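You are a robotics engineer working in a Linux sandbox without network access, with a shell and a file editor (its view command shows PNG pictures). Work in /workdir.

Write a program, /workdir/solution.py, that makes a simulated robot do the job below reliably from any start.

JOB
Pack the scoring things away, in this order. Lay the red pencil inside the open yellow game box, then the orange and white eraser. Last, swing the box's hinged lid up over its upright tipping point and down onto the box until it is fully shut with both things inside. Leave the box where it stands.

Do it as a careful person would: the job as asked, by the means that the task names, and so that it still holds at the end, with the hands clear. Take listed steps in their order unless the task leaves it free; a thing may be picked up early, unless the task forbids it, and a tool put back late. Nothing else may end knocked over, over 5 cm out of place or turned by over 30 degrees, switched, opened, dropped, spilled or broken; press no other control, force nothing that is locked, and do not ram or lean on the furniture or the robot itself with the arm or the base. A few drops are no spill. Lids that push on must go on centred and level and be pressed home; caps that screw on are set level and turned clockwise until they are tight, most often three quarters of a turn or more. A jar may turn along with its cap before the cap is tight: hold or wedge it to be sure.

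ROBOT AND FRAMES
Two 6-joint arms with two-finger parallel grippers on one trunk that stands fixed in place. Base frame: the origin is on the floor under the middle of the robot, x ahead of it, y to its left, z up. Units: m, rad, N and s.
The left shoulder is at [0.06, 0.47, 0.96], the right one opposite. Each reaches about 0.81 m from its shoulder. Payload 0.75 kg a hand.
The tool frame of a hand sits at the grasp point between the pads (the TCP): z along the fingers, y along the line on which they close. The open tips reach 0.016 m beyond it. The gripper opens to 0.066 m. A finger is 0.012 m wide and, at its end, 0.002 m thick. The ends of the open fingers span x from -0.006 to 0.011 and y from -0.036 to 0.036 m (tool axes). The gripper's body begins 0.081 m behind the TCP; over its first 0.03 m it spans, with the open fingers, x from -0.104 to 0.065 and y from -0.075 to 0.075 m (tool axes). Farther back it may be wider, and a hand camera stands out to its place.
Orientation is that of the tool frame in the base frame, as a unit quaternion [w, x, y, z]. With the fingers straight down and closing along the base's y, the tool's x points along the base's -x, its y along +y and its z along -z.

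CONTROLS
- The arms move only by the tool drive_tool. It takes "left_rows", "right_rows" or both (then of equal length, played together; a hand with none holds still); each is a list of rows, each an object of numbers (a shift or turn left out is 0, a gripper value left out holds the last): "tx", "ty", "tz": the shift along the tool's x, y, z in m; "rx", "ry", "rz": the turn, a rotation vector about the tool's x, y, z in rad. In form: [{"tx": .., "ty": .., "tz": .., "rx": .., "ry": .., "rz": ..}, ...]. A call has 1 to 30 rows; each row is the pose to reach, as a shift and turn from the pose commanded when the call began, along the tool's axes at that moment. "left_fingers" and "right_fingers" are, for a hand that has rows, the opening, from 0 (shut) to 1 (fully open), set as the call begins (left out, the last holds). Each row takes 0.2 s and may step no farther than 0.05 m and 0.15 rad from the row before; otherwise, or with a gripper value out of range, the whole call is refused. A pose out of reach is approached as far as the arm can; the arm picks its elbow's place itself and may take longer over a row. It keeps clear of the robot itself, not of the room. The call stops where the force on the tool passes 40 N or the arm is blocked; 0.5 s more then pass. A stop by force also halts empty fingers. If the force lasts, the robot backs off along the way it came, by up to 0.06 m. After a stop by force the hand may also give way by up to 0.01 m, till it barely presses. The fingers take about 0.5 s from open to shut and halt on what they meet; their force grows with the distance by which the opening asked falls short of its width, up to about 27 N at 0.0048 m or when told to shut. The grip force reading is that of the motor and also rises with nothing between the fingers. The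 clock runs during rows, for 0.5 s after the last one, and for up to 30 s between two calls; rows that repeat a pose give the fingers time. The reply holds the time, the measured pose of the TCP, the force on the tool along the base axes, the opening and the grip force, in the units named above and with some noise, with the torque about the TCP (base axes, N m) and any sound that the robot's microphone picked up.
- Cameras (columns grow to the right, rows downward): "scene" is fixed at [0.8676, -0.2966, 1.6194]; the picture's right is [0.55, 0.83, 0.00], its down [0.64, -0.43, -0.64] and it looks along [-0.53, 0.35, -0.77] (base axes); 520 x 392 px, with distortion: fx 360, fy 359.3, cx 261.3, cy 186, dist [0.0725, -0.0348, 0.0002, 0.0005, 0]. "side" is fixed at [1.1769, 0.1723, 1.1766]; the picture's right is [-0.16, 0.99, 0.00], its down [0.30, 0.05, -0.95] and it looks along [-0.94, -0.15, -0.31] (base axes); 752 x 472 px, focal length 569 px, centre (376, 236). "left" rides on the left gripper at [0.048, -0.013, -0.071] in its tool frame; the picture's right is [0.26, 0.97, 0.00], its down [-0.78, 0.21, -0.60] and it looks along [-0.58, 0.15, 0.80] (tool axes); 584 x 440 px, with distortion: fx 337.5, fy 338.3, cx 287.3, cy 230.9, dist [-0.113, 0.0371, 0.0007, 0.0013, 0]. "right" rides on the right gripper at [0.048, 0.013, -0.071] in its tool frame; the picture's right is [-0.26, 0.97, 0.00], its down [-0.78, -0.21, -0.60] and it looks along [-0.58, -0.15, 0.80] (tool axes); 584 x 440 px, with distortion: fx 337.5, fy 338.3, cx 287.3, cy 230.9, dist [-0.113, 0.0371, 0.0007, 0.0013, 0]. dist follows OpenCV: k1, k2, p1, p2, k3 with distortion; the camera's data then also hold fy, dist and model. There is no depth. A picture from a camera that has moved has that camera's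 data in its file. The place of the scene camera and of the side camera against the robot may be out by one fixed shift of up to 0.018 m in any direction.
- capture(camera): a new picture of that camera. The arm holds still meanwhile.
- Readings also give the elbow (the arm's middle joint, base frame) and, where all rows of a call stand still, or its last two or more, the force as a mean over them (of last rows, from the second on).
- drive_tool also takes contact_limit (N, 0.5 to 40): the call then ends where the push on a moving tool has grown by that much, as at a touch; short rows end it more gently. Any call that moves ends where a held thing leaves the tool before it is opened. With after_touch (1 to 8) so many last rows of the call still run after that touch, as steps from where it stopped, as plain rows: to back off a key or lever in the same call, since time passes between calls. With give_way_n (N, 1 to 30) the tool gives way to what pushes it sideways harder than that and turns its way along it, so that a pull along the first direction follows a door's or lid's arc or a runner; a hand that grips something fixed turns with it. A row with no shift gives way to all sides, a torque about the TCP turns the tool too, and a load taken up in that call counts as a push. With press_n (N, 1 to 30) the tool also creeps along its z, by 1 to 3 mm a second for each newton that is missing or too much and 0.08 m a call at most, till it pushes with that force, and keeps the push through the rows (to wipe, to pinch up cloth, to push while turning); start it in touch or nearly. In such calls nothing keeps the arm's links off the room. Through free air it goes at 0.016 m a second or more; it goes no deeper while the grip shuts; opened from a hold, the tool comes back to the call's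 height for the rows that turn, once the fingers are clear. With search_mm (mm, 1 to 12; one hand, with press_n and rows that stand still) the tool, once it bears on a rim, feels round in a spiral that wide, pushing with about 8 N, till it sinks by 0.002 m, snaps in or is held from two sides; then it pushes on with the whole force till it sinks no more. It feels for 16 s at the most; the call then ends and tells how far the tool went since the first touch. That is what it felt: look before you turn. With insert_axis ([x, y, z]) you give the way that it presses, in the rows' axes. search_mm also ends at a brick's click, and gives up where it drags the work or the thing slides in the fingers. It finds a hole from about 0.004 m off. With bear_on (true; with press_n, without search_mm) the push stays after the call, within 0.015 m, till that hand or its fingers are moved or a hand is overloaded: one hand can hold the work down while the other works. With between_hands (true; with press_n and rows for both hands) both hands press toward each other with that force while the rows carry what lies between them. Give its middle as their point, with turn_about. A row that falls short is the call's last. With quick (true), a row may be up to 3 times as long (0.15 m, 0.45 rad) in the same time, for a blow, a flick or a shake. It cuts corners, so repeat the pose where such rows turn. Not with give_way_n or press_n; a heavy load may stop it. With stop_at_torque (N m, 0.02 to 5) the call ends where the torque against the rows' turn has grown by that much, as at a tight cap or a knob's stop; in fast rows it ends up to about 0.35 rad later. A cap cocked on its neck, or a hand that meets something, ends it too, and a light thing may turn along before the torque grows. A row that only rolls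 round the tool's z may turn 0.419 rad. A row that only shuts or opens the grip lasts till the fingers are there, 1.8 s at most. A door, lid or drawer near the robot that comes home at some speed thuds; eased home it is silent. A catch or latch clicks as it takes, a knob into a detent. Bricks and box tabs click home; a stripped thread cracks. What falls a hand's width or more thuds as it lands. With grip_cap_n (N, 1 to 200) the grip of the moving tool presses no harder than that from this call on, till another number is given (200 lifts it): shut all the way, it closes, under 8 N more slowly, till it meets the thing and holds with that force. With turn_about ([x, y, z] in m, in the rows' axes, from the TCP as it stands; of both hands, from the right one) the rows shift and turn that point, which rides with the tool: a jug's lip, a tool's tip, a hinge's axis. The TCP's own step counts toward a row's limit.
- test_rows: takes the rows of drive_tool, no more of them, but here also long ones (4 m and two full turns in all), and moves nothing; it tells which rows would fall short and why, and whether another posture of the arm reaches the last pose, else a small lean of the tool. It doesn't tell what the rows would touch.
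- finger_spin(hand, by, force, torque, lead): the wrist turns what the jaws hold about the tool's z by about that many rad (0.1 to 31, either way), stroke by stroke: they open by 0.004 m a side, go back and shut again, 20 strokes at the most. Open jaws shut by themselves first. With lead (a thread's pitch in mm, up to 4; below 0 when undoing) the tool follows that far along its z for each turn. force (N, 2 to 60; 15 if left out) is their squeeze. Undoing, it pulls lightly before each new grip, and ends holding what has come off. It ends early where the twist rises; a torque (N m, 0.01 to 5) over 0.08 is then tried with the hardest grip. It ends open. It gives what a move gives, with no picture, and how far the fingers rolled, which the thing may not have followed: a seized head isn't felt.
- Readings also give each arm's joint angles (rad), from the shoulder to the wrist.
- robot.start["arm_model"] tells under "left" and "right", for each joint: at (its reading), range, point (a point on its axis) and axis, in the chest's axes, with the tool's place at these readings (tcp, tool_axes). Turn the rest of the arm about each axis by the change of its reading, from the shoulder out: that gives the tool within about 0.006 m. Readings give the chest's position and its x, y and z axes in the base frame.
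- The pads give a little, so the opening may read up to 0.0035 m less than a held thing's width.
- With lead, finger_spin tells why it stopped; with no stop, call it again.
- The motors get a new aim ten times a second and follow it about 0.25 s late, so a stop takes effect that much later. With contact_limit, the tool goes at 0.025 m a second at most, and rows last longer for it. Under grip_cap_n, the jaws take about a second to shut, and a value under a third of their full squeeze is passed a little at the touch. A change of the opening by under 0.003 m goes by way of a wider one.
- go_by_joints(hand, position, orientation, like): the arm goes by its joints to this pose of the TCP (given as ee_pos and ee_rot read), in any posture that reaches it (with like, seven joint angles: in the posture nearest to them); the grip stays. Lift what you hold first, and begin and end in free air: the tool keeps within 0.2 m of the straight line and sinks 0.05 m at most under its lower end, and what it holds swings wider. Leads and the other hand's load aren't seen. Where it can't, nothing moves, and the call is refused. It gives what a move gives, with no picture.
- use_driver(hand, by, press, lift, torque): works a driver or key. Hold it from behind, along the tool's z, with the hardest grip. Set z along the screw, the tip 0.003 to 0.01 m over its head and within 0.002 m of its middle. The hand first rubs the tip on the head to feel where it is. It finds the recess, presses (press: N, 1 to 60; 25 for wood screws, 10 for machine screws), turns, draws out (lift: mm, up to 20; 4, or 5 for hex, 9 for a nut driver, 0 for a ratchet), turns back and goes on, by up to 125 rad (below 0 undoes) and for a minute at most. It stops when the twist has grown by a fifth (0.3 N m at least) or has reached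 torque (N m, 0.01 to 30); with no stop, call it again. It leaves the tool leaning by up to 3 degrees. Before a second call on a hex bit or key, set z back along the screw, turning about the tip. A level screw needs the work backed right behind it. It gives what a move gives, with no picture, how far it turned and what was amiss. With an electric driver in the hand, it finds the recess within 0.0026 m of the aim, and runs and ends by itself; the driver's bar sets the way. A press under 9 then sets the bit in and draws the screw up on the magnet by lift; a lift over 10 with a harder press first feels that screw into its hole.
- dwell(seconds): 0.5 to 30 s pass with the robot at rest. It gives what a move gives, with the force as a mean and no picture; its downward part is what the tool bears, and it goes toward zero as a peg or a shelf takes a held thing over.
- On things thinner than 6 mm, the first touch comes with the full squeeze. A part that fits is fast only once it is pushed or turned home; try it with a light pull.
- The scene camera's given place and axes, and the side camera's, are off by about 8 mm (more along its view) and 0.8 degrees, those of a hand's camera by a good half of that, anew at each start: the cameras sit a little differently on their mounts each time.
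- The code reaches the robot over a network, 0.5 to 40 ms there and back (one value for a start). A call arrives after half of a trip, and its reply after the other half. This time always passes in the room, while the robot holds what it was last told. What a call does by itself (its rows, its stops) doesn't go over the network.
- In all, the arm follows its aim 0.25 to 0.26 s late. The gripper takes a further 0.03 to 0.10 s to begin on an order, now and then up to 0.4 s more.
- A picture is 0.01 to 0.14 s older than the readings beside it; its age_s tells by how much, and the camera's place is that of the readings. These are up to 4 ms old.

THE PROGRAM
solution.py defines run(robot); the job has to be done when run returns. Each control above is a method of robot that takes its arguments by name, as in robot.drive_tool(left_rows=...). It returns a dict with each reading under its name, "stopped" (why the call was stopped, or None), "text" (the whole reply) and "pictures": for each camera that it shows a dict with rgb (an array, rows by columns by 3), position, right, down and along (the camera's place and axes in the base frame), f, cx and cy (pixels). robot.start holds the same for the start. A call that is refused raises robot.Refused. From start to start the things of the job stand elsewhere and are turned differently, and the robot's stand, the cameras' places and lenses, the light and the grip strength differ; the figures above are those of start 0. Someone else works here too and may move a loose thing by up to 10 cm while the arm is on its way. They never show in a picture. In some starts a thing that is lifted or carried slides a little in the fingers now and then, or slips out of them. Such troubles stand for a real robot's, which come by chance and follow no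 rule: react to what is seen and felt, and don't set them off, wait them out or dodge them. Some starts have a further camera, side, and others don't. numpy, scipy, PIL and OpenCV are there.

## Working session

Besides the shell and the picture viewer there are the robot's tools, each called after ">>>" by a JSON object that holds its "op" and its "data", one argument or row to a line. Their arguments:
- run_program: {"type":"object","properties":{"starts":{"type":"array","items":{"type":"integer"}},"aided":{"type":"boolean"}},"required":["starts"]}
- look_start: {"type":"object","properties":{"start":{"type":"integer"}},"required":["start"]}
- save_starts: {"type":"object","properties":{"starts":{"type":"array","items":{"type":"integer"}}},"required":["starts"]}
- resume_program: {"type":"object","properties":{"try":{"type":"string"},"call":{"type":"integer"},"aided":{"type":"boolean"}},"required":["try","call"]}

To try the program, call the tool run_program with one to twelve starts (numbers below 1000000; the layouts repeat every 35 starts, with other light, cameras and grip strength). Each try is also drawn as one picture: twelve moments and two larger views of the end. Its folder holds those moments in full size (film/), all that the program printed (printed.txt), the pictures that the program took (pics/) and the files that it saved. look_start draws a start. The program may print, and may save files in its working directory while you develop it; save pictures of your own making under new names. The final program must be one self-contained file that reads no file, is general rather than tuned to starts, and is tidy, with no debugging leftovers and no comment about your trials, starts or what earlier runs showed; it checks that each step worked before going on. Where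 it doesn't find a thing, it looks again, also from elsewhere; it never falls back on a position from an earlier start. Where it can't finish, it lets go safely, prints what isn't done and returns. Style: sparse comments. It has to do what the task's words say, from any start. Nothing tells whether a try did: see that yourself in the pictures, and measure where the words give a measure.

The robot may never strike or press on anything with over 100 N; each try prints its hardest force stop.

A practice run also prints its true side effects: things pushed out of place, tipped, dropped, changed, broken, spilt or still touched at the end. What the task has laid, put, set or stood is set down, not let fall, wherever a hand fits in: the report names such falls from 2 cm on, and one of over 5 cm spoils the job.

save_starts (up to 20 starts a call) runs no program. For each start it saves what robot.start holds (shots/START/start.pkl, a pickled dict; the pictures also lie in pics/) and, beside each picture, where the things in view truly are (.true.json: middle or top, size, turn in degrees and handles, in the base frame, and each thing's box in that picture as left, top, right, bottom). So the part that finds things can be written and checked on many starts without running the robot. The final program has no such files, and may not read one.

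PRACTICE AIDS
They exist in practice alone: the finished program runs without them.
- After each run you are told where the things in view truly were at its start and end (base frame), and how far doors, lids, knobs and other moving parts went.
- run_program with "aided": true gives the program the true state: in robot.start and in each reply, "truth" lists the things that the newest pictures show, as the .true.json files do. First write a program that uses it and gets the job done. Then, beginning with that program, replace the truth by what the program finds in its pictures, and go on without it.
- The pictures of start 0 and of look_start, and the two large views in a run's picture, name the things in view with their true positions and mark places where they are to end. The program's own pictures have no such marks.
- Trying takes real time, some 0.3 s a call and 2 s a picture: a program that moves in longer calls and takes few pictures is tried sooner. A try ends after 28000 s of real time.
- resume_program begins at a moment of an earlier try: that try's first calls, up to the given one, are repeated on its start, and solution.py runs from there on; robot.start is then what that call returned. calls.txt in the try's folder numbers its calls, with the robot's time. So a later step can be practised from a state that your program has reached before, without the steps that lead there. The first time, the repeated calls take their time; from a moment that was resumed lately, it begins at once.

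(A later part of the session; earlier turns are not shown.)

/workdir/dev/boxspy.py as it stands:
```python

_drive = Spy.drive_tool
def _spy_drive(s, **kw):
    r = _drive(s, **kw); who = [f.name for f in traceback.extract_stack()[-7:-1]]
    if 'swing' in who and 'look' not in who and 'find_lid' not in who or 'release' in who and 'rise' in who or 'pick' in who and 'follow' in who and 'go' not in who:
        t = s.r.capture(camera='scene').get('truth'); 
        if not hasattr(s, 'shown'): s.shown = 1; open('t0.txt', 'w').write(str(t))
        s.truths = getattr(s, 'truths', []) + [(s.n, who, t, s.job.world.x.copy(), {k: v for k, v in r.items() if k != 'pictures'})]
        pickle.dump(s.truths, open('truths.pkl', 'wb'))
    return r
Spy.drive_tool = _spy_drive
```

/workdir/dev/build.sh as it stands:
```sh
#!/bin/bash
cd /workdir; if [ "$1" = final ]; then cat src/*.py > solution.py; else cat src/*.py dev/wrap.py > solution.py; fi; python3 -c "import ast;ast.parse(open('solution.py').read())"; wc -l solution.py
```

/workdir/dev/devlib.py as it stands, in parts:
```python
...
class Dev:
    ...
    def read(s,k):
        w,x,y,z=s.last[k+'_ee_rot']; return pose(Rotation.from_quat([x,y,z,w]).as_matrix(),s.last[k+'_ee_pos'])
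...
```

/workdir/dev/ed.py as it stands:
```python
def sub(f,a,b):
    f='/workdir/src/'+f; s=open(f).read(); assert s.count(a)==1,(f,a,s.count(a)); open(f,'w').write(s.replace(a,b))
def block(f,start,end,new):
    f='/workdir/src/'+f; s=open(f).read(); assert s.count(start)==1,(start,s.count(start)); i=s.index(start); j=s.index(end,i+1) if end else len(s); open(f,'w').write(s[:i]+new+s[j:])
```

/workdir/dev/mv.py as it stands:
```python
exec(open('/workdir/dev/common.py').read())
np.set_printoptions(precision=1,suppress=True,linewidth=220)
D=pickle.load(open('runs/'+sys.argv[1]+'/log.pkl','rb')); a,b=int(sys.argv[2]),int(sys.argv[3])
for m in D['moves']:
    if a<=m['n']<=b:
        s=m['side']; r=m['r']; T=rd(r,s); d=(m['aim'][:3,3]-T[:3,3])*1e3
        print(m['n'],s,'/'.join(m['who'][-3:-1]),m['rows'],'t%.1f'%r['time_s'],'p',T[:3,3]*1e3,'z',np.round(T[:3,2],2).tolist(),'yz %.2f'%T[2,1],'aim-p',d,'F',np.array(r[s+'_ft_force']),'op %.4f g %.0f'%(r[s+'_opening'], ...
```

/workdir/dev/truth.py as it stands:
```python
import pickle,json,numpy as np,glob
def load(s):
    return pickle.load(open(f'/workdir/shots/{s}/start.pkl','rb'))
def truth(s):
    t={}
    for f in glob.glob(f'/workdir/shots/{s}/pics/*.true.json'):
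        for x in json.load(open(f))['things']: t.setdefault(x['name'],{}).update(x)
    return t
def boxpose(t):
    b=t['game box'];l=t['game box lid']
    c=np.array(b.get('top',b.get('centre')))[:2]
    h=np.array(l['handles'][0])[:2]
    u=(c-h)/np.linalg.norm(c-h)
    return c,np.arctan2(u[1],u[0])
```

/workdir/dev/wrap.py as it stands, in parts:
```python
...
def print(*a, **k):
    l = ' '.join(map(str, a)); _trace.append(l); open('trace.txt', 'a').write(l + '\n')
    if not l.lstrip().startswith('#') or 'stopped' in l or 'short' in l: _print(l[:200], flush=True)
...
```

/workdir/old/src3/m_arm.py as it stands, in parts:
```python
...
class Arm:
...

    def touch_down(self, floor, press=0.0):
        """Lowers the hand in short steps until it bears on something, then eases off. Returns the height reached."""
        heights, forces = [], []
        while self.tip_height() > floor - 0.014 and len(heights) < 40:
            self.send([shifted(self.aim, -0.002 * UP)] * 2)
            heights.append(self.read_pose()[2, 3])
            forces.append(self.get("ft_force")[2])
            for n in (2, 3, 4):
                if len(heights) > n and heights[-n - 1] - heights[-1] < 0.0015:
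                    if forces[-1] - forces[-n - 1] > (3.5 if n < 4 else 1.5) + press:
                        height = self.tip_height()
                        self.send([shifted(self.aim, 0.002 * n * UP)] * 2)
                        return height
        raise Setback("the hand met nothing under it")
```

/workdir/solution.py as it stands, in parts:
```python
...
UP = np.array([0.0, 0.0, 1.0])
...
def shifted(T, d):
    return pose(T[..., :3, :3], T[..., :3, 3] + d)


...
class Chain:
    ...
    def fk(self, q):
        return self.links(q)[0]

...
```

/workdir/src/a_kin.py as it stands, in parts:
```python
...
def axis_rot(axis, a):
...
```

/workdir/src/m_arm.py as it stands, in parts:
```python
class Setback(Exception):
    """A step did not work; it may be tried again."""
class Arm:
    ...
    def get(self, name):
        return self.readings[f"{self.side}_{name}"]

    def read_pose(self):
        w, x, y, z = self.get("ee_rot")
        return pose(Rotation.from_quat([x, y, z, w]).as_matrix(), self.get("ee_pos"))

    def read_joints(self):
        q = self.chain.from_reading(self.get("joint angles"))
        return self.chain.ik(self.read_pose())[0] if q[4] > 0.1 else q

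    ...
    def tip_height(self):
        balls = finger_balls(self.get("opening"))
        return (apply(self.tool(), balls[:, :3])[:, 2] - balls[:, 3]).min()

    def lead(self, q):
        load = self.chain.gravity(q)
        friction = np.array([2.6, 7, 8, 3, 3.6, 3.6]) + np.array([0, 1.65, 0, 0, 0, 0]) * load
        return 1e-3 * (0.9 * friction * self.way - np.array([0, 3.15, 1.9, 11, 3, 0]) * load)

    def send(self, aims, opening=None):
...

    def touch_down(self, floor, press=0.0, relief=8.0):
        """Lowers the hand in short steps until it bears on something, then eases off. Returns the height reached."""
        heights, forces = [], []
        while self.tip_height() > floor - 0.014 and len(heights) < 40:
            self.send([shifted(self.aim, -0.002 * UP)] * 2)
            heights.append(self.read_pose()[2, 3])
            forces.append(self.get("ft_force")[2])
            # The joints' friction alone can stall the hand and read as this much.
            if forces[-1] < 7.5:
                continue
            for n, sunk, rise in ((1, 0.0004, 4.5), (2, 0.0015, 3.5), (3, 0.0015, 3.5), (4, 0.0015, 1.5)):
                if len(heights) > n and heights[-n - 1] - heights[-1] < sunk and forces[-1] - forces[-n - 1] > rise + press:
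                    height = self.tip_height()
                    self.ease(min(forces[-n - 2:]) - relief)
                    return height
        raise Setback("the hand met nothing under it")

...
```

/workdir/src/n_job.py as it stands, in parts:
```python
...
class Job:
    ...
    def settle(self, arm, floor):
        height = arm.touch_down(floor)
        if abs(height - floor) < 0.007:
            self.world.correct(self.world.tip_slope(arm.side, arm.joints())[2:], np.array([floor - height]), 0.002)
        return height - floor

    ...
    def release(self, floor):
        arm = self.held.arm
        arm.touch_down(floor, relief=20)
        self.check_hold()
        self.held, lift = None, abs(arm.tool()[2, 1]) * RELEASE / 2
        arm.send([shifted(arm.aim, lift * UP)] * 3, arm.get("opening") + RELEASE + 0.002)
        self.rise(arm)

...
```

>>> {"op": "run_program", "data": {
  "starts": [233,225,213],
  "aided": true
}}

```text
start 233: the program ran to its end; ended at 214 s after 146 calls; force stops 0; side effects: none; picture: runs/022_start233/film.png
truly, at the start (base frame, m): pencil middle [0.455, -0.224, 0.744], turned 133.0 degrees; game box top [0.475, 0.077, 0.743], turned 90.0 degrees; eraser middle [0.429, 0.304, 0.746], turned -97.0 degrees; game box lid middle [0.209, 0.078, 0.85], turned to 150.0 degrees (shut 0.0, open 150.0); yellow-backed silver whale card middle [0.353, -0.546, 0.746]; yellow-backed red crane card middle [0.353, -0.548, 0.745]; yellow-backed golden moth card middle [0.351, -0.547, 0.744]; yellow-backed night moth card middle [0.35, -0.547, 0.743]; yellow-backed speckled hen card middle [0.352, -0.55, 0.744]; yellow-backed sand crab card middle [0.348, -0.549, 0.742]; yellow-backed turtle card middle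 [0.346, -0.551, 0.741]; yellow-backed purple crab card middle [0.344, -0.549, 0.74]; yellow-backed starfish card middle [0.357, -0.553, 0.742]; yellow-backed dark blue hen card middle [0.356, -0.554, 0.741]
truly, at the end (base frame, m): pencil middle [0.459, 0.024, 0.748], turned -150.0 degrees; game box top [0.473, 0.067, 0.743], turned 89.0 degrees; eraser middle [0.413, 0.087, 0.75], turned -135.0 degrees; game box lid middle [0.479, 0.067, 0.777], turned to -0.0 degrees (shut 0.0, open 150.0); yellow-backed silver whale card middle [0.353, -0.546, 0.746]; yellow-backed speckled hen card middle [0.352, -0.55, 0.744]; yellow-backed starfish card middle [0.357, -0.553, 0.742]; blue-backed golden carp card middle [0.355, -0.652, 0.746]; blue-backed green carp card middle [0.358, -0.648, 0.745]; blue-backed grey heron card middle [0.358, -0.644, 0.744]; blue-backed golden pheasant card middle [0.357, -0.653, 0.745]; blue-backed green snail card middle [0.356, -0.642, 0.742]; blue-backed brown snail card middle [0.358, -0.656, 0.744]; blue-backed yellow fish card middle [0.354, -0.659, 0.742]
truly, parts that move: game box lid turns from 0 (shut) to 150 (open) degrees: 150 at the start, -0 to 150 on the way, -0 at the end
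side True used False
END t 214.0 calls 128 pics 15 cpu 26

start 225: the program ran to its end; ended at 223 s after 147 calls; force stops 0; side effects: none; picture: runs/022_start225/film.png
truly, at the start (base frame, m): pencil middle [0.344, -0.25, 0.744], turned 97.0 degrees; game box top [0.55, -0.046, 0.743], turned 30.0 degrees; eraser middle [0.406, 0.396, 0.746], turned 74.0 degrees; game box lid middle [0.415, 0.183, 0.85], turned to 150.0 degrees (shut 0.0, open 150.0); yellow-backed silver whale card middle [0.403, -0.496, 0.746]; yellow-backed red crane card middle [0.403, -0.498, 0.745]; yellow-backed golden moth card middle [0.401, -0.497, 0.744]; yellow-backed night moth card middle [0.4, -0.497, 0.743]; yellow-backed speckled hen card middle [0.402, -0.5, 0.744]; yellow-backed sand crab card middle [0.398, -0.499, 0.742]; yellow-backed turtle card middle [0.396, -0.501, 0.741]; yellow-backed purple crab card middle [0.394, -0.499, 0.74]; yellow-backed starfish card middle [0.407, -0.503, 0.742]; yellow-backed dark blue hen card middle [0.406, -0.504, 0.741]; blue-backed golden carp card middle [0.405, -0.602, 0.746]; blue-backed grey heron card middle [0.408, -0.594, 0.744]
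truly, at the end (base frame, m): pencil middle [0.556, -0.057, 0.748], turned 91.0 degrees; game box top [0.542, -0.045, 0.743], turned 31.0 degrees; eraser middle [0.491, 0.027, 0.75], turned 75.0 degrees; game box lid middle [0.545, -0.05, 0.777], turned to -0.0 degrees (shut 0.0, open 150.0); blue-backed golden carp card middle [0.405, -0.602, 0.746]; blue-backed golden pheasant card middle [0.407, -0.603, 0.745]; blue-backed green carp card middle [0.408, -0.598, 0.745]; yellow-backed silver whale card middle [0.403, -0.496, 0.746]; blue-backed grey heron card middle [0.408, -0.594, 0.744]; blue-backed green snail card middle [0.406, -0.592, 0.742]; blue-backed brown snail card middle [0.408, -0.606, 0.744]; yellow-backed speckled hen card middle [0.402, -0.5, 0.744]; blue-backed blue whale card middle [0.403, -0.593, 0.741]; blue-backed red beetle card middle [0.406, -0.607, 0.743]; blue-backed yellow fish card middle [0.404, -0.609, 0.742]; yellow-backed starfish card middle [0.407, -0.503, 0.742]
truly, parts that move: game box lid turns from 0 (shut) to 150 (open) degrees: 150 at the start, -0 to 150 on the way, -0 at the end; dial turns from 0 (shut) to 355 (open) degrees: 0 at the start, 0 to 0 on the way, 0 at the end
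side True used False
END t 222.9 calls 128 pics 15 cpu 28

start 213: the program ran to its end; ended at 230 s after 146 calls; force stops 0; side effects: none; picture: runs/022_start213/film.png
truly, at the start (base frame, m): pencil middle [0.273, -0.113, 0.744], turned 129.0 degrees; game box top [0.457, -0.035, 0.743], turned -135.0 degrees; eraser middle [0.482, 0.142, 0.746], turned 97.0 degrees; game box lid middle [0.646, -0.223, 0.85], turned to 150.0 degrees (shut 0.0, open 150.0)
truly, at the end (base frame, m): pencil middle [0.428, -0.052, 0.748], turned 134.0 degrees; game box top [0.458, -0.027, 0.743], turned -136.0 degrees; eraser middle [0.438, 0.051, 0.75], turned 133.0 degrees; game box lid middle [0.454, -0.023, 0.777], turned to -0.0 degrees (shut 0.0, open 150.0)
truly, parts that move: game box lid turns from 0 (shut) to 150 (open) degrees: 150 at the start, -0 to 150 on the way, -0 at the end; dial turns from 0 (shut) to 355 (open) degrees: 0 at the start, 0 to 0 on the way, 0 at the end
side True used False
END t 230.1 calls 128 pics 15 cpu 24
```

```bash
cd /workdir; cut -c1-700 runs/022_start233/t0.txt; cat > dev/b1.py <<'EOF'
exec(open('/workdir/dev/common.py').read())
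np.set_printoptions(precision=1,suppress=True,linewidth=200)
for d in sys.argv[1:]:
    print(d); c0=None
    for n,who,t,x,r in pickle.load(open('runs/'+d+'/truths.pkl','rb')):
        t=t['things'] if isinstance(t,dict) and 'things' in t else t
        t={k['name']:k for k in t}; b=t['game box']; c=np.array(b.get('top',b.get('centre'))); c0=c if c0 is None else c0
        R=axis_rot(2,x[2]); l=t.get('game box lid',{})
        print(n,[w for w in who if w in('swing','pick','release')],(c-c0)@R*1e3,b.get('yaw'),{k:v for k,v in l.items() if k in('turn','turned','angle','turned_to','at')},'model lid %.0f'%np.degrees(x[3]))
EOF
python3 dev/b1.py 022_start233 022_start225 022_start213
```

```text
[{'name': 'pencil', 'centre': [0.455, -0.224, 0.744], 'size': [0.172, 0.008, 0.008], 'yaw': 133.0, 'tilt': 0, 'foot_top_z': [0.74, 0.748]}, {'name': 'game box', 'top': [0.475, 0.077, 0.743], 'size': [0.188, 0.268], 'yaw': 90.0}, {'name': 'eraser', 'centre': [0.429, 0.304, 0.746], 'size': [0.062, 0.022, 0.012], 'yaw': -97.0, 'tilt': 0, 'foot_top_z': [0.74, 0.752]}, {'name': 'game box lid', 'centre': [0.209, 0.078, 0.85], 'handles': [[0.093, 0.078, 0.916]], 'moves': 'turns', 'axis': [0.0, -1.0, 0.0], 'pivot': [0.335, 0.077, 0.777], 'now': 150.0, 'shut_open': [0.0, 150.0]}, {'name': 'game box', 'centre': [0.475, 0.077, 0.758], 'size': [0.2, 0.28, 0.036], 'yaw': 90.0, 'tilt': 0, 'foot_top_z': [0
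022_start233
10 ['pick'] [0. 0. 0.] 90.0 {} model lid 150
11 ['pick'] [0. 0. 0.] 90.0 {} model lid 150
25 ['pick'] [0. 0. 0.] 90.0 {} model lid 150
44 ['release'] [-1. -3.  0.] 90.0 {} model lid 150
56 ['pick'] [-1. -3.  0.] 90.0 {} model lid 150
57 ['pick'] [-1. -3.  0.] 90.0 {} model lid 150
69 ['pick'] [-1. -3.  0.] 90.0 {} model lid 150
87 ['release'] [-1. -3.  0.] 90.0 {} model lid 150
93 ['swing'] [ -1.  -3. -15.] 90.0 {} model lid 150
94 ['swing'] [-1. -3.  0.] 90.0 {} model lid 150
96 ['swing'] [-1. -3.  0.] 90.0 {} model lid 150
97 ['swing'] [-1. -3.  0.] 90.0 {} model lid 150
98 ['swing'] [-2. -4.  0.] 90.0 {} model lid 150
99 ['swing'] [-2. -5.  0.] 90.0 {} model lid 119
100 ['swing'] [-2. -5.  0.] 90.0 {} model lid 88
101 ['swing'] [-5. -7.  0.] 91.0 {} model lid 57
102 ['swing'] [ -1. -10.   0.] 89.0 {} model lid 26
103 ['swing'] [ -1. -10.   0.] 89.0 {} model lid 6
022_start225
10 ['pick'] [0. 0. 0.] 30.0 {} model lid 149
11 ['pick'] [0. 0. 0.] 30.0 {} model lid 149
22 ['pick'] [0. 0. 0.] 30.0 {} model lid 149
43 ['release'] [-1.8 -7.   0. ] 30.0 {} model lid 149
54 ['pick'] [ -1.9  -7.  -15. ] 30.0 {} model lid 149
55 ['pick'] [ -1.9  -7.  -15. ] 30.0 {} model lid 149
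66 ['pick'] [ -1.8  -7.  -15. ] 30.0 {} model lid 149
87 ['release'] [ -7.5 -10.7   0. ] 30.0 {} model lid 149
94 ['swing'] [ -7.5 -10.7 -15. ] 30.0 {} model lid 149
95 ['swing'] [ -7.5 -10.7   0. ] 30.0 {} model lid 149
96 ['swing'] [ -7.5 -10.7   0. ] 30.0 {} model lid 149
98 ['swing'] [ -7.4 -10.7   0. ] 30.0 {} model lid 149
99 ['swing'] [ -7.4 -10.7   0. ] 30.0 {} model lid 149
100 ['swing'] [ -8.3 -10.2   0. ] 29.0 {} model lid 149
101 ['swing'] [ -8.3 -10.2   0. ] 29.0 {} model lid 119
102 ['swing'] [ -8.3 -10.2   0. ] 29.0 {} model lid 88
103 ['swing'] [-9.2 -9.7  0. ] 29.0 {} model lid 57
104 ['swing'] [-4.9 -6.4  0. ] 31.0 {} model lid 26
105 ['swing'] [-4.9 -6.4  0. ] 31.0 {} model lid 6
022_start213
10 ['pick'] [0. 0. 0.] -135.0 {} model lid 150
11 ['pick'] [0. 0. 0.] -135.0 {} model lid 150
22 ['pick'] [0. 0. 0.] -135.0 {} model lid 150
40 ['release'] [0.  1.4 0. ] -135.0 {} model lid 150
52 ['pick'] [0.  1.4 0. ] -135.0 {} model lid 150
53 ['pick'] [0.  1.4 0. ] -135.0 {} model lid 150
65 ['pick'] [0.  1.4 0. ] -135.0 {} model lid 150
84 ['release'] [0.  1.4 0. ] -135.0 {} model lid 150
93 ['swing'] [  0.    1.4 -15. ] -135.0 {} model lid 150
94 ['swing'] [0.  1.4 0. ] -135.0 {} model lid 150
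96 ['swing'] [0.  1.4 0. ] -135.0 {} model lid 150
97 ['swing'] [0.  1.4 0. ] -135.0 {} model lid 150
98 ['swing'] [-0.7  0.7  0. ] -135.0 {} model lid 150
99 ['swing'] [-0.7  0.7  0. ] -135.0 {} model lid 119
100 ['swing'] [-1.4  0.   0. ] -134.0 {} model lid 88
101 ['swing'] [-2.1 -0.7  0. ] -134.0 {} model lid 57
102 ['swing'] [ 2.1 -6.4  0. ] -136.0 {} model lid 26
103 ['swing'] [ 2.1 -6.4  0. ] -136.0 {} model lid 6
```

```bash
cd /workdir; python3 dev/mv.py 022_start225 25 43 | cut -c1-175;  python3 dev/mv.py 022_start225 69 87 | cut -c1-175
```

```text
25 right follow/send 6 t44.8 p [561.6 -66.1 779.6] z [0.28, 0.2, -0.94] yz 0.28 aim-p [ 0.5  1.5 42.1] F [5.6 2.9 5.1] op 0.0055 g 20 
26 right touch_down/send 2 t45.8 p [560.2 -66.9 776.4] z [0.28, 0.2, -0.94] yz 0.28 aim-p [-0.3  1.4  5.6] F [2.1 0.5 3.6] op 0.0055 g 20 
27 right touch_down/send 2 t46.7 p [559.  -67.1 772.7] z [0.28, 0.19, -0.94] yz 0.28 aim-p [0.9 1.6 7.3] F [-8.8 -8.6  4.4] op 0.0055 g 20 
28 right touch_down/send 2 t47.6 p [559.3 -67.1 771.3] z [0.28, 0.19, -0.94] yz 0.28 aim-p [0.6 1.6 6.7] F [-3.5 -3.   4.1] op 0.0055 g 20 
29 right touch_down/send 2 t48.5 p [559.3 -66.5 770.9] z [0.28, 0.2, -0.94] yz 0.28 aim-p [0.6 1.  5.1] F [3.3 2.2 5.5] op 0.0055 g 20 
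30 right touch_down/send 2 t49.5 p [559.5 -66.6 769.8] z [0.28, 0.2, -0.94] yz 0.28 aim-p [0.4 1.1 4.2] F [4.8 4.  4. ] op 0.0055 g 20 
31 right touch_down/send 2 t50.4 p [558.4 -67.2 765.7] z [0.28, 0.2, -0.94] yz 0.28 aim-p [1.5 1.7 6.3] F [7.3 4.2 3.6] op 0.0055 g 20 
32 right touch_down/send 2 t51.3 p [558.4 -67.3 765. ] z [0.28, 0.2, -0.94] yz 0.28 aim-p [1.5 1.8 5. ] F [1.8 1.3 4.6] op 0.0055 g 20 
33 right touch_down/send 2 t52.2 p [557.6 -67.8 762.1] z [0.27, 0.19, -0.94] yz 0.28 aim-p [2.3 2.3 5.9] F [-2.9 -1.9  5.6] op 0.0055 g 20 
34 right touch_down/send 2 t53.1 p [557.6 -68.  760.8] z [0.27, 0.19, -0.94] yz 0.28 aim-p [2.3 2.5 5.2] F [-8.1 -7.2  6.3] op 0.0055 g 20 
35 right touch_down/send 2 t54.1 p [558.  -67.6 760.7] z [0.28, 0.19, -0.94] yz 0.28 aim-p [1.9 2.1 3.3] F [-15.7 -13.1   8.6] op 0.0055 g 21 
36 right touch_down/send 2 t55.0 p [558.1 -67.5 760.7] z [0.28, 0.2, -0.94] yz 0.28 aim-p [1.8 2.  1.3] F [-20.6 -15.8   8.7] op 0.0055 g 20 
37 right touch_down/send 2 t55.9 p [559.2 -66.7 760.5] z [0.28, 0.2, -0.94] yz 0.28 aim-p [ 0.7  1.2 -0.5] F [-20.5 -16.   10.5] op 0.0055 g 20 
38 right ease/send 2 t56.8 p [559.3 -66.7 760.6] z [0.28, 0.2, -0.94] yz 0.29 aim-p [ 0.6  1.2 -2.6] F [1.4 0.8 5.6] op 0.0055 g 20 
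39 right ease/send 2 t57.8 p [558.9 -67.  760.6] z [0.28, 0.2, -0.94] yz 0.28 aim-p [1.  1.5 4.4] F [4.  4.8 0.9] op 0.0055 g 20 
40 right ease/send 2 t58.7 p [557.4 -68.5 760.6] z [0.27, 0.19, -0.94] yz 0.27 aim-p [ 2.5  3.  11.1] F [ 7.8  5.9 -0.7] op 0.0055 g 20 
41 right ease/send 2 t59.6 p [556.2 -69.5 760.7] z [0.26, 0.19, -0.95] yz 0.27 aim-p [ 3.7  4.  16.1] F [ 6.6  5.2 -2.3] op 0.0055 g 20 
42 right release/send 3 t60.7 p [556.4 -69.6 762.4] z [0.27, 0.19, -0.95] yz 0.27 aim-p [ 3.5  4.1 18.9] F [23.4 18.3 -2.8] op 0.0172 g 0 
43 right follow/send 6 t62.5 p [556.7 -67.8 801.8] z [0.27, 0.18, -0.95] yz 0.27 aim-p [  3.2   2.3 -19. ] F [-3.1 -1.5 -8.3] op 0.0177 g 0 
70 left follow/send 6 t114.5 p [490.4  18.1 778.4] z [0.13, -0.21, -0.97] yz -0.17 aim-p [ 3.6 -4.7 63.9] F [-9.6 11.3  4.5] op 0.0209 g 20 
71 left touch_down/send 2 t115.4 p [490.   18.3 777.5] z [0.13, -0.21, -0.97] yz -0.17 aim-p [ 0.4 -1.2  4.2] F [-6.8  6.3  5. ] op 0.0209 g 19 
72 left touch_down/send 2 t116.4 p [490.8  17.5 776.5] z [0.13, -0.21, -0.97] yz -0.18 aim-p [-0.4 -0.4  3.2] F [ 4.  -3.8  3.8] op 0.0209 g 20 
73 left touch_down/send 2 t117.3 p [490.1  17.8 774. ] z [0.13, -0.21, -0.97] yz -0.17 aim-p [ 0.3 -0.7  3.7] F [-0.6  1.6  4.9] op 0.0209 g 20 
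74 left touch_down/send 2 t118.2 p [490.   18.2 771.1] z [0.13, -0.21, -0.97] yz -0.17 aim-p [ 0.4 -1.1  4.6] F [-5.1  6.4  3.6] op 0.0209 g 20 
75 left touch_down/send 2 t119.1 p [489.1  18.8 767.1] z [0.13, -0.2, -0.97] yz -0.17 aim-p [ 1.3 -1.7  6.6] F [-14.2  13.8   4.9] op 0.0209 g 20 
76 left touch_down/send 2 t120.1 p [488.9  19.2 764.8] z [0.13, -0.21, -0.97] yz -0.17 aim-p [ 1.5 -2.1  6.9] F [ 7.  -6.9  3.4] op 0.0209 g 20 
77 left touch_down/send 2 t121.0 p [489.   19.5 763.7] z [0.13, -0.21, -0.97] yz -0.17 aim-p [ 1.4 -2.4  6. ] F [ 6.9 -6.4  3.3] op 0.0209 g 20 
78 left touch_down/send 2 t121.9 p [488.9  19.1 763.1] z [0.13, -0.21, -0.97] yz -0.17 aim-p [ 1.5 -2.   4.6] F [ 6.2 -5.1  3.7] op 0.0209 g 20 
79 left touch_down/send 2 t122.8 p [489.  19. 763.] z [0.13, -0.21, -0.97] yz -0.17 aim-p [ 1.4 -1.9  2.7] F [-17.4  18.1   7. ] op 0.0209 g 20 
80 left touch_down/send 2 t123.8 p [489.2  18.7 763. ] z [0.13, -0.21, -0.97] yz -0.17 aim-p [ 1.2 -1.6  0.7] F [-17.1  17.8   7.1] op 0.0209 g 20 
81 left touch_down/send 2 t124.7 p [490.3  17.8 763.1] z [0.14, -0.21, -0.97] yz -0.18 aim-p [ 0.1 -0.7 -1.4] F [-5.   6.2  8.8] op 0.0209 g 20 
82 left ease/send 2 t125.6 p [490.3  17.8 763. ] z [0.14, -0.21, -0.97] yz -0.18 aim-p [ 0.1 -0.7 -3.3] F [ 7.2 -7.5  2.9] op 0.0209 g 20 
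83 left ease/send 2 t126.5 p [489.1  18.8 763. ] z [0.13, -0.21, -0.97] yz -0.17 aim-p [ 1.3 -1.7  3.7] F [0.1 0.7 0.6] op 0.0209 g 20 
84 left ease/send 2 t127.4 p [487.5  20.4 763.1] z [0.12, -0.2, -0.97] yz -0.16 aim-p [ 2.9 -3.3 10.1] F [-4.7  5.  -2.5] op 0.0210 g 20 
85 left ease/send 2 t128.4 p [487.1  21.1 762.9] z [0.12, -0.2, -0.97] yz -0.16 aim-p [ 3.3 -4.  16.1] F [ 19.3 -18.8  -4.7] op 0.0210 g 20 
86 left release/send 3 t129.7 p [486.9  21.7 764.1] z [0.12, -0.19, -0.97] yz -0.16 aim-p [ 3.5 -4.6 19.6] F [ 12.6 -12.9  -5.5] op 0.0331 g 0 
87 left follow/send 6 t131.4 p [488.1  19.8 807.5] z [0.13, -0.2, -0.97] yz -0.17 aim-p [  2.3  -2.7 -22.9] F [ 6.1 -5.5 -8.6] op 0.0332 g 0 
```

```bash
cd /workdir; cat > /tmp/e.py <<'EOF'
exec(open('dev/ed.py').read())
block('m_arm.py','    def touch_down',None,'''    def touch_down(self, floor, press=0.0):
        """Lowers the hand in short steps until it bears on something, then eases off. Returns the height reached."""
        heights, forces = [], []
        while self.tip_height() > floor - 0.014 and len(heights) < 40:
            self.send([shifted(self.aim, -0.002 * UP)] * 2)
            heights.append(self.read_pose()[2, 3])
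            forces.append(self.get("ft_force")[2])
            # The joints' friction alone can stall the hand and read as this much.
            if forces[-1] < 7.5:
                continue
            for n, sunk, rise in ((1, 0.0004, 4.5), (2, 0.0015, 3.5), (3, 0.0015, 3.5), (4, 0.0015, 1.5)):
                if len(heights) > n and heights[-n - 1] - heights[-1] < sunk and forces[-1] - forces[-n - 1] > rise + press:
                    height = self.tip_height()
                    self.ease([0.4])
                    return height
        raise Setback("the hand met nothing under it")

    def ease(self, pulls):
        """Pulls up by shares of the shoulder's friction until the hand lifts; the other joints rest, so the tips do not scrape."""
        q, height = self.read_joints(), self.read_pose()[2, 3]
        for pull in pulls:
            self.way = np.array([0, -pull, 0, 0, 0, 0])
            self.send([self.chain.fk(q + self.lead(q))] * 2)
            if self.read_pose()[2, 3] > height + 0.0004:
                break
''')
sub('n_job.py','''        arm.touch_down(floor, relief=20)
''','''        arm.touch_down(floor)
        arm.ease(np.arange(0.7, 1.8, 0.15))
''')
EOF
python3 /tmp/e.py; dev/build.sh; cat dev/boxspy.py >> solution.py; sed -i "s/who\[-3:-1\]/who[-3:-1]/" dev/mv.py
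```

```text
1728 solution.py
```

>>> {"op": "run_program", "data": {
  "starts": [225,223],
  "aided": true
}}

```text
start 225: the program ran to its end; ended at 228 s after 141 calls; force stops 0; side effects: none; picture: runs/023_start225/film.png
truly, at the start (base frame, m): pencil middle [0.344, -0.25, 0.744], turned 97.0 degrees; game box top [0.55, -0.046, 0.743], turned 30.0 degrees; eraser middle [0.406, 0.396, 0.746], turned 74.0 degrees; game box lid middle [0.415, 0.183, 0.85], turned to 150.0 degrees (shut 0.0, open 150.0); yellow-backed silver whale card middle [0.403, -0.496, 0.746]; yellow-backed red crane card middle [0.403, -0.498, 0.745]; yellow-backed golden moth card middle [0.401, -0.497, 0.744]; yellow-backed night moth card middle [0.4, -0.497, 0.743]; yellow-backed speckled hen card middle [0.402, -0.5, 0.744]; yellow-backed sand crab card middle [0.398, -0.499, 0.742]; yellow-backed turtle card middle [0.396, -0.501, 0.741]; yellow-backed purple crab card middle [0.394, -0.499, 0.74]; yellow-backed starfish card middle [0.407, -0.503, 0.742]; yellow-backed dark blue hen card middle [0.406, -0.504, 0.741]; blue-backed golden carp card middle [0.405, -0.602, 0.746]; blue-backed grey heron card middle [0.408, -0.594, 0.744]
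truly, at the end (base frame, m): pencil middle [0.57, -0.065, 0.748], turned -88.0 degrees; game box top [0.557, -0.047, 0.743], turned 32.0 degrees; eraser middle [0.502, 0.018, 0.75], turned 76.0 degrees; game box lid middle [0.56, -0.052, 0.777], turned to -0.0 degrees (shut 0.0, open 150.0); blue-backed golden carp card middle [0.405, -0.602, 0.746]; blue-backed golden pheasant card middle [0.407, -0.603, 0.745]; blue-backed green carp card middle [0.408, -0.598, 0.745]; blue-backed grey heron card middle [0.408, -0.594, 0.744]; yellow-backed silver whale card middle [0.403, -0.496, 0.746]; blue-backed brown snail card middle [0.408, -0.606, 0.744]; blue-backed green snail card middle [0.406, -0.592, 0.742]; blue-backed blue whale card middle [0.403, -0.593, 0.741]; blue-backed red beetle card middle [0.406, -0.607, 0.743]; yellow-backed speckled hen card middle [0.402, -0.5, 0.744]; blue-backed yellow fish card middle [0.404, -0.609, 0.742]; yellow-backed starfish card middle [0.407, -0.503, 0.742]
truly, parts that move: game box lid turns from 0 (shut) to 150 (open) degrees: 150 at the start, -0 to 150 on the way, -0 at the end; dial turns from 0 (shut) to 355 (open) degrees: 0 at the start, 0 to 0 on the way, 0 at the end
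side True used False
END t 227.9 calls 122 pics 15 cpu 31

start 223: the program ran to its end; ended at 391 s after 239 calls; force stops 0; side effects: none; picture: runs/023_start223/film.png
truly, at the start (base frame, m): pencil middle [0.306, -0.238, 0.744], turned -171.0 degrees; game box top [0.471, -0.045, 0.743], turned 149.0 degrees; eraser middle [0.556, 0.253, 0.746], turned -3.0 degrees; game box lid middle [0.333, -0.273, 0.85], turned to 150.0 degrees (shut 0.0, open 150.0)
truly, at the end (base frame, m): game box top [0.474, -0.049, 0.743], turned 149.0 degrees; game box lid middle [0.477, -0.044, 0.777], turned to -0.0 degrees (shut 0.0, open 150.0)
truly, parts that move: game box lid turns from 0 (shut) to 150 (open) degrees: 150 at the start, -0 to 150 on the way, -0 at the end; dial turns from 0 (shut) to 355 (open) degrees: 0 at the start, 0 to 0 on the way, 0 at the end
side True used True
END t 390.9 calls 199 pics 33 cpu 70
```

```bash
cd /workdir; python3 dev/b1.py 023_start225 023_start223 | grep -v pick | cut -c1-60 | awk 'NR==1||/release/||/^0/||/lid 6/||NR%4==0'; for r in 023_start225 023_start223; do python3 dev/mv.py $r 0 300 | grep -B1 -A1 -E "ease" | cut -c1-165; done
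```

```text
023_start225
41 ['release'] [0. 0. 0.] 31.0 {} model lid 149
84 ['release'] [0.5 0.9 0. ] 31.0 {} model lid 149
91 ['swing'] [  0.5   0.9 -15. ] 31.0 {} model lid 149
96 ['swing'] [0.5 0.9 0. ] 31.0 {} model lid 149
100 ['swing'] [1.  1.7 0. ] 31.0 {} model lid 57
102 ['swing'] [3.9 4.6 0. ] 32.0 {} model lid 6
023_start223
13 ['swing'] [0. 0. 0.] 149.0 {} model lid 149
18 ['swing'] [ 0.  0. 15.] 149.0 {} model lid 150
57 ['release'] [ 0.  0. 15.] 149.0 {} model lid 101
68 ['swing'] [ 0.  0. 15.] 149.0 {} model lid 100
72 ['swing'] [ 0.  0. 15.] 149.0 {} model lid 150
111 ['release'] [ 0.  0. 15.] 149.0 {} model lid 150
155 ['release'] [ 0.5 -0.9 15. ] 149.0 {} model lid 150
163 ['swing'] [ 0.5 -0.9  0. ] 149.0 {} model lid 150
168 ['swing'] [ 0.5 -0.9 15. ] 149.0 {} model lid 150
172 ['swing'] [-0.7 -2.7 15. ] 149.0 {} model lid 57
19 right touch_down/send 2 t35.6 p [ 344.5 -248.7  756.5] z [0.0, -0.15, -0.99] yz 0.01 aim-p [-0.9 -0.8 -3.3] F [-0.4 -0.6 15.1] op 0.0367 g 1 
20 right ease/send 2 t36.6 p [ 344.2 -249.   756.8] z [0.0, -0.16, -0.99] yz 0.01 aim-p [-0.6 -0.5 -5.6] F [-0.6  0.4 -6.5] op 0.0359 g 0 
21 right fingers/send 4 t38.1 p [ 344.7 -249.1  757.1] z [0.0, -0.16, -0.99] yz 0.01 aim-p [5.  5.  9.6] F [-2.4 -2.4  0.4] op 0.0063 g 20 
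--
36 right touch_down/send 2 t63.8 p [558.8 -69.5 760.7] z [0.28, 0.19, -0.94] yz 0.28 aim-p [1.8 3.2 3.5] F [-21.6 -15.9   9.4] op 0.0063 g 20 
37 right ease/send 2 t64.7 p [559.9 -69.2 763. ] z [0.28, 0.19, -0.94] yz 0.28 aim-p [ 0.7  2.9 -0.8] F [ 7.3  5.8 -3.2] op 0.0063 g 20 
38 right ease/send 2 t65.6 p [560.  -69.9 763. ] z [0.28, 0.19, -0.94] yz 0.28 aim-p [ 6.   6.1 25.1] F [-5.  -3.9 -5.3] op 0.0063 g 20 
39 right ease/send 2 t66.5 p [560.5 -69.6 763.5] z [0.28, 0.19, -0.94] yz 0.28 aim-p [ 7.4  6.7 31. ] F [19.4 15.2 -7.3] op 0.0063 g 20 
40 right release/send 3 t67.7 p [560.7 -69.5 764. ] z [0.28, 0.19, -0.94] yz 0.28 aim-p [ 7.6  6.9 32.5] F [18.9 13.8 -8.4] op 0.0185 g 0 
41 right follow/send 6 t69.4 p [561.  -69.3 805.9] z [0.29, 0.2, -0.94] yz 0.29 aim-p [ 7.3  6.7 -7.9] F [ 7.3  6.  -6.8] op 0.0185 g 0 
--
60 left touch_down/send 2 t105.7 p [403.5 386.8 757.3] z [-0.06, -0.18, -0.98] yz 0.02 aim-p [ 1.   1.9 -1.7] F [-2.4  0.  15.7] op 0.0506 g 2 
61 left ease/send 2 t106.6 p [403.1 386.1 757.4] z [-0.06, -0.19, -0.98] yz 0.02 aim-p [ 1.4  2.6 -3.8] F [-3.5  1.2 -6. ] op 0.0499 g 0 
62 left fingers/send 4 t108.2 p [403.5 385.7 757.7] z [-0.06, -0.19, -0.98] yz 0.02 aim-p [6.6 0.2 9.1] F [-0.2  0.8 -0.5] op 0.0212 g 20 
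--
80 left touch_down/send 2 t133.7 p [494.1  15.5 763.1] z [0.14, -0.23, -0.96] yz -0.19 aim-p [ 0.2 -0.5 -0.8] F [-18.   18.9   7.7] op 0.0212 g 20 
81 left ease/send 2 t134.6 p [494.2  15.2 763.3] z [0.14, -0.23, -0.96] yz -0.19 aim-p [ 0.1 -0.2 -3. ] F [ 3.9 -4.2 -6.1] op 0.0212 g 20 
82 left ease/send 2 t135.6 p [494.6  15.1 763.8] z [0.14, -0.23, -0.96] yz -0.19 aim-p [ 5.9 -6.  26.1] F [ 23.9 -22.1  -7. ] op 0.0212 g 20 
83 left release/send 3 t136.7 p [495.4  14.3 765.8] z [0.15, -0.23, -0.96] yz -0.19 aim-p [ 6.  -6.2 28.3] F [ 19.6 -19.   -7.6] op 0.0331 g 0 
84 left follow/send 6 t138.4 p [496.3  13.  807.3] z [0.15, -0.23, -0.96] yz -0.20 aim-p [  5.1  -4.9 -12.1] F [ 0.3 -0.9 -8.5] op 0.0331 g 0 
--
116 right touch_down/send 2 t215.6 p [ 562.9 -188.8  794.3] z [0.18, 0.02, -0.98] yz 0.03 aim-p [-0.1  0.6 -1.7] F [-7.1 -3.5 10.6] op 0.0003 g 15 
117 right ease/send 2 t216.6 p [ 563.3 -188.7  795.9] z [0.18, 0.02, -0.98] yz 0.03 aim-p [-0.5  0.5 -5.3] F [ 3.4  1.3 -3.3] op 0.0003 g 14 
118 right follow/send 6 t218.3 p [ 559.9 -187.5  853.3] z [0.17, 0.02, -0.99] yz 0.02 aim-p [  9.8   2.6 -35.6] F [-1.3 -0.9 -9.5] op 0.0003 g 14 
38 right touch_down/send 2 t90.3 p [ 311.5 -234.   756.9] z [0.01, 0.02, -1.0] yz -0.01 aim-p [-0.7 -1.7 -2.5] F [ 0.3 -0.7 15.3] op 0.0362 g 1 
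39 right ease/send 2 t91.2 p [ 311.4 -233.9  757.1] z [0.01, 0.02, -1.0] yz -0.01 aim-p [-0.6 -1.8 -4.7] F [ 5.   2.8 -4.5] op 0.0369 g 2 
40 right fingers/send 4 t92.9 p [ 311.6 -233.5  757.3] z [0.01, 0.02, -1.0] yz -0.02 aim-p [4.5 3.8 8.4] F [3.8 2.4 0. ] op 0.0060 g 33 
--
52 right touch_down/send 2 t108.7 p [ 494.6 -386.4  756.2] z [0.03, 0.01, -1.0] yz -0.03 aim-p [ 0.9 -1.8 -2. ] F [-6.7 -1.5 12.6] op 0.0060 g 33 
53 right ease/send 2 t109.7 p [ 495.7 -385.8  756.6] z [0.03, 0.01, -1.0] yz -0.03 aim-p [-0.2 -2.4 -4.4] F [ 5.3  0.3 -6. ] op 0.0060 g 33 
54 right ease/send 2 t110.6 p [ 495.2 -385.4  756.8] z [0.03, 0.02, -1.0] yz -0.03 aim-p [ 7.1  0.6 13.7] F [ 0.9 -0.8 -6.4] op 0.0060 g 33 
55 right ease/send 2 t111.5 p [ 495.5 -385.3  757.1] z [0.03, 0.02, -1.0] yz -0.03 aim-p [ 8.8  1.2 16.2] F [-1.3 -1.2 -7.4] op 0.0060 g 33 
56 right release/send 3 t112.8 p [ 495.6 -384.3  757.8] z [0.03, 0.02, -1.0] yz -0.03 aim-p [ 9.2  0.3 16.6] F [-1.7 -0.8 -7.4] op 0.0181 g 0 
57 right follow/send 6 t114.6 p [ 496.3 -383.2  799. ] z [0.03, 0.03, -1.0] yz -0.04 aim-p [  8.5  -0.8 -24.5] F [ 0.5  1.2 -8.6] op 0.0181 g 0 
--
91 right touch_down/send 2 t190.6 p [ 496.5 -386.9  756. ] z [-0.07, 0.15, -0.99] yz 0.01 aim-p [ 0.4 -1.3 -0.7] F [-5.1 -1.3 12.9] op 0.0361 g 1 
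92 right ease/send 2 t191.5 p [ 497.  -386.3  756.2] z [-0.07, 0.15, -0.99] yz 0.01 aim-p [-0.1 -1.9 -2.9] F [ 5.4  0.7 -4.6] op 0.0360 g 0 
93 right fingers/send 4 t193.0 p [ 497.3 -386.   756.6] z [-0.07, 0.16, -0.98] yz 0.01 aim-p [ 7.2  0.1 14.2] F [-0.5  0.2  0.7] op 0.0060 g 33 
--
107 right touch_down/send 2 t213.1 p [507.1 -67.5 762.2] z [0.1, 0.16, -0.98] yz 0.00 aim-p [-0.1  0.1 -1.2] F [-12.5 -10.5   9.8] op 0.0060 g 33 
108 right ease/send 2 t214.1 p [507.6 -66.4 762.7] z [0.1, 0.17, -0.98] yz -0.00 aim-p [-0.6 -1.  -3.7] F [ 4.5  4.4 -4.2] op 0.0060 g 33 
109 right ease/send 2 t214.9 p [508.3 -65.1 765.4] z [0.1, 0.18, -0.98] yz -0.01 aim-p [ 5.6  3.5 21.7] F [-8.6 -7.5 -5.1] op 0.0060 g 33 
110 right release/send 3 t216.3 p [508.9 -64.8 766.6] z [0.11, 0.17, -0.98] yz -0.00 aim-p [ 6.2  5.  24.8] F [ 2.4  3.2 -5.5] op 0.0181 g 0 
111 right follow/send 5 t217.8 p [509.1 -63.9 798.6] z [0.1, 0.18, -0.98] yz -0.01 aim-p [ 6.   4.1 -7.2] F [-3.1 -1.9 -8.5] op 0.0181 g 0 
--
133 left touch_down/send 2 t259.1 p [555.1 248.9 758.2] z [0.18, -0.02, -0.98] yz -0.01 aim-p [ 0.3  0.4 -2.3] F [-3.   0.9 11.5] op 0.0500 g 0 
134 left ease/send 2 t260.1 p [555.1 248.8 758.5] z [0.18, -0.02, -0.98] yz -0.01 aim-p [ 0.3  0.5 -4.6] F [ 3.5 -1.9 -5.2] op 0.0500 g 0 
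135 left fingers/send 4 t261.6 p [555.5 248.  758.9] z [0.18, -0.02, -0.98] yz -0.01 aim-p [ 7.8 -2.9 20.1] F [-3.5  1.7 -0.6] op 0.0211 g 33 
--
151 left touch_down/send 2 t283.5 p [473.6   7.4 764.6] z [0.08, -0.25, -0.96] yz 0.20 aim-p [ 0.7 -0.9 -1.3] F [-15.2  15.9   9.8] op 0.0211 g 33 
152 left ease/send 2 t284.4 p [474.    7.  764.9] z [0.08, -0.26, -0.96] yz 0.20 aim-p [ 0.3 -0.5 -3.6] F [-0.9  0.7 -5.6] op 0.0211 g 33 
153 left ease/send 2 t285.3 p [473.6   7.1 766. ] z [0.08, -0.26, -0.96] yz 0.20 aim-p [ 6.1 -6.5 25.1] F [ 1.  -1.5 -5.9] op 0.0211 g 32 
154 left release/send 3 t286.4 p [473.9   6.7 766.7] z [0.08, -0.26, -0.96] yz 0.20 aim-p [ 6.9 -7.2 28.7] F [-1.4  1.5 -6.3] op 0.0327 g 0 
155 left follow/send 6 t288.1 p [473.9   6.1 806.5] z [0.08, -0.26, -0.96] yz 0.20 aim-p [  6.9  -6.6 -10.1] F [-0.7  1.1 -8.9] op 0.0327 g 0 
--
193 left touch_down/send 2 t380.4 p [470.8  85.6 795.5] z [0.12, -0.19, -0.97] yz 0.00 aim-p [-0.9  1.3 -6.6] F [-3.2  1.2 12.3] op 0.0002 g 25 
194 left ease/send 2 t381.3 p [471.1  85.7 796.4] z [0.12, -0.19, -0.97] yz 0.00 aim-p [-1.2  1.2 -9.5] F [-6.1  5.9 -6.1] op 0.0002 g 26 
195 left follow/send 6 t383.1 p [470.9  87.9 856.1] z [0.11, -0.17, -0.98] yz 0.01 aim-p [  5.6  -7.5 -38.5] F [-0.6  0.7 -8.8] op 0.0002 g 25 
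```

```bash
cd /workdir; cat > /tmp/e.py <<'EOF'
exec(open('dev/ed.py').read())
block('m_arm.py','    def ease',None,'''    def ease(self, pull):
        """Pulls up with a share of the shoulder's friction; the other joints rest, so the fingertips do not scrape."""
        q, self.way = self.read_joints(), np.array([0, -pull, 0, 0, 0, 0])
        self.send([self.chain.fk(q + self.lead(q))] * 2)
''')
sub('m_arm.py','self.ease([0.4])','self.ease(pull)')
sub('m_arm.py','def touch_down(self, floor, press=0.0):','def touch_down(self, floor, press=0.0, pull=0.15):')
sub('n_job.py','''        arm.touch_down(floor)
        arm.ease(np.arange(0.7, 1.8, 0.15))
''','''        arm.touch_down(floor, pull=0.55)
''')
EOF
python3 /tmp/e.py; dev/build.sh
```

```text
1723 solution.py
```

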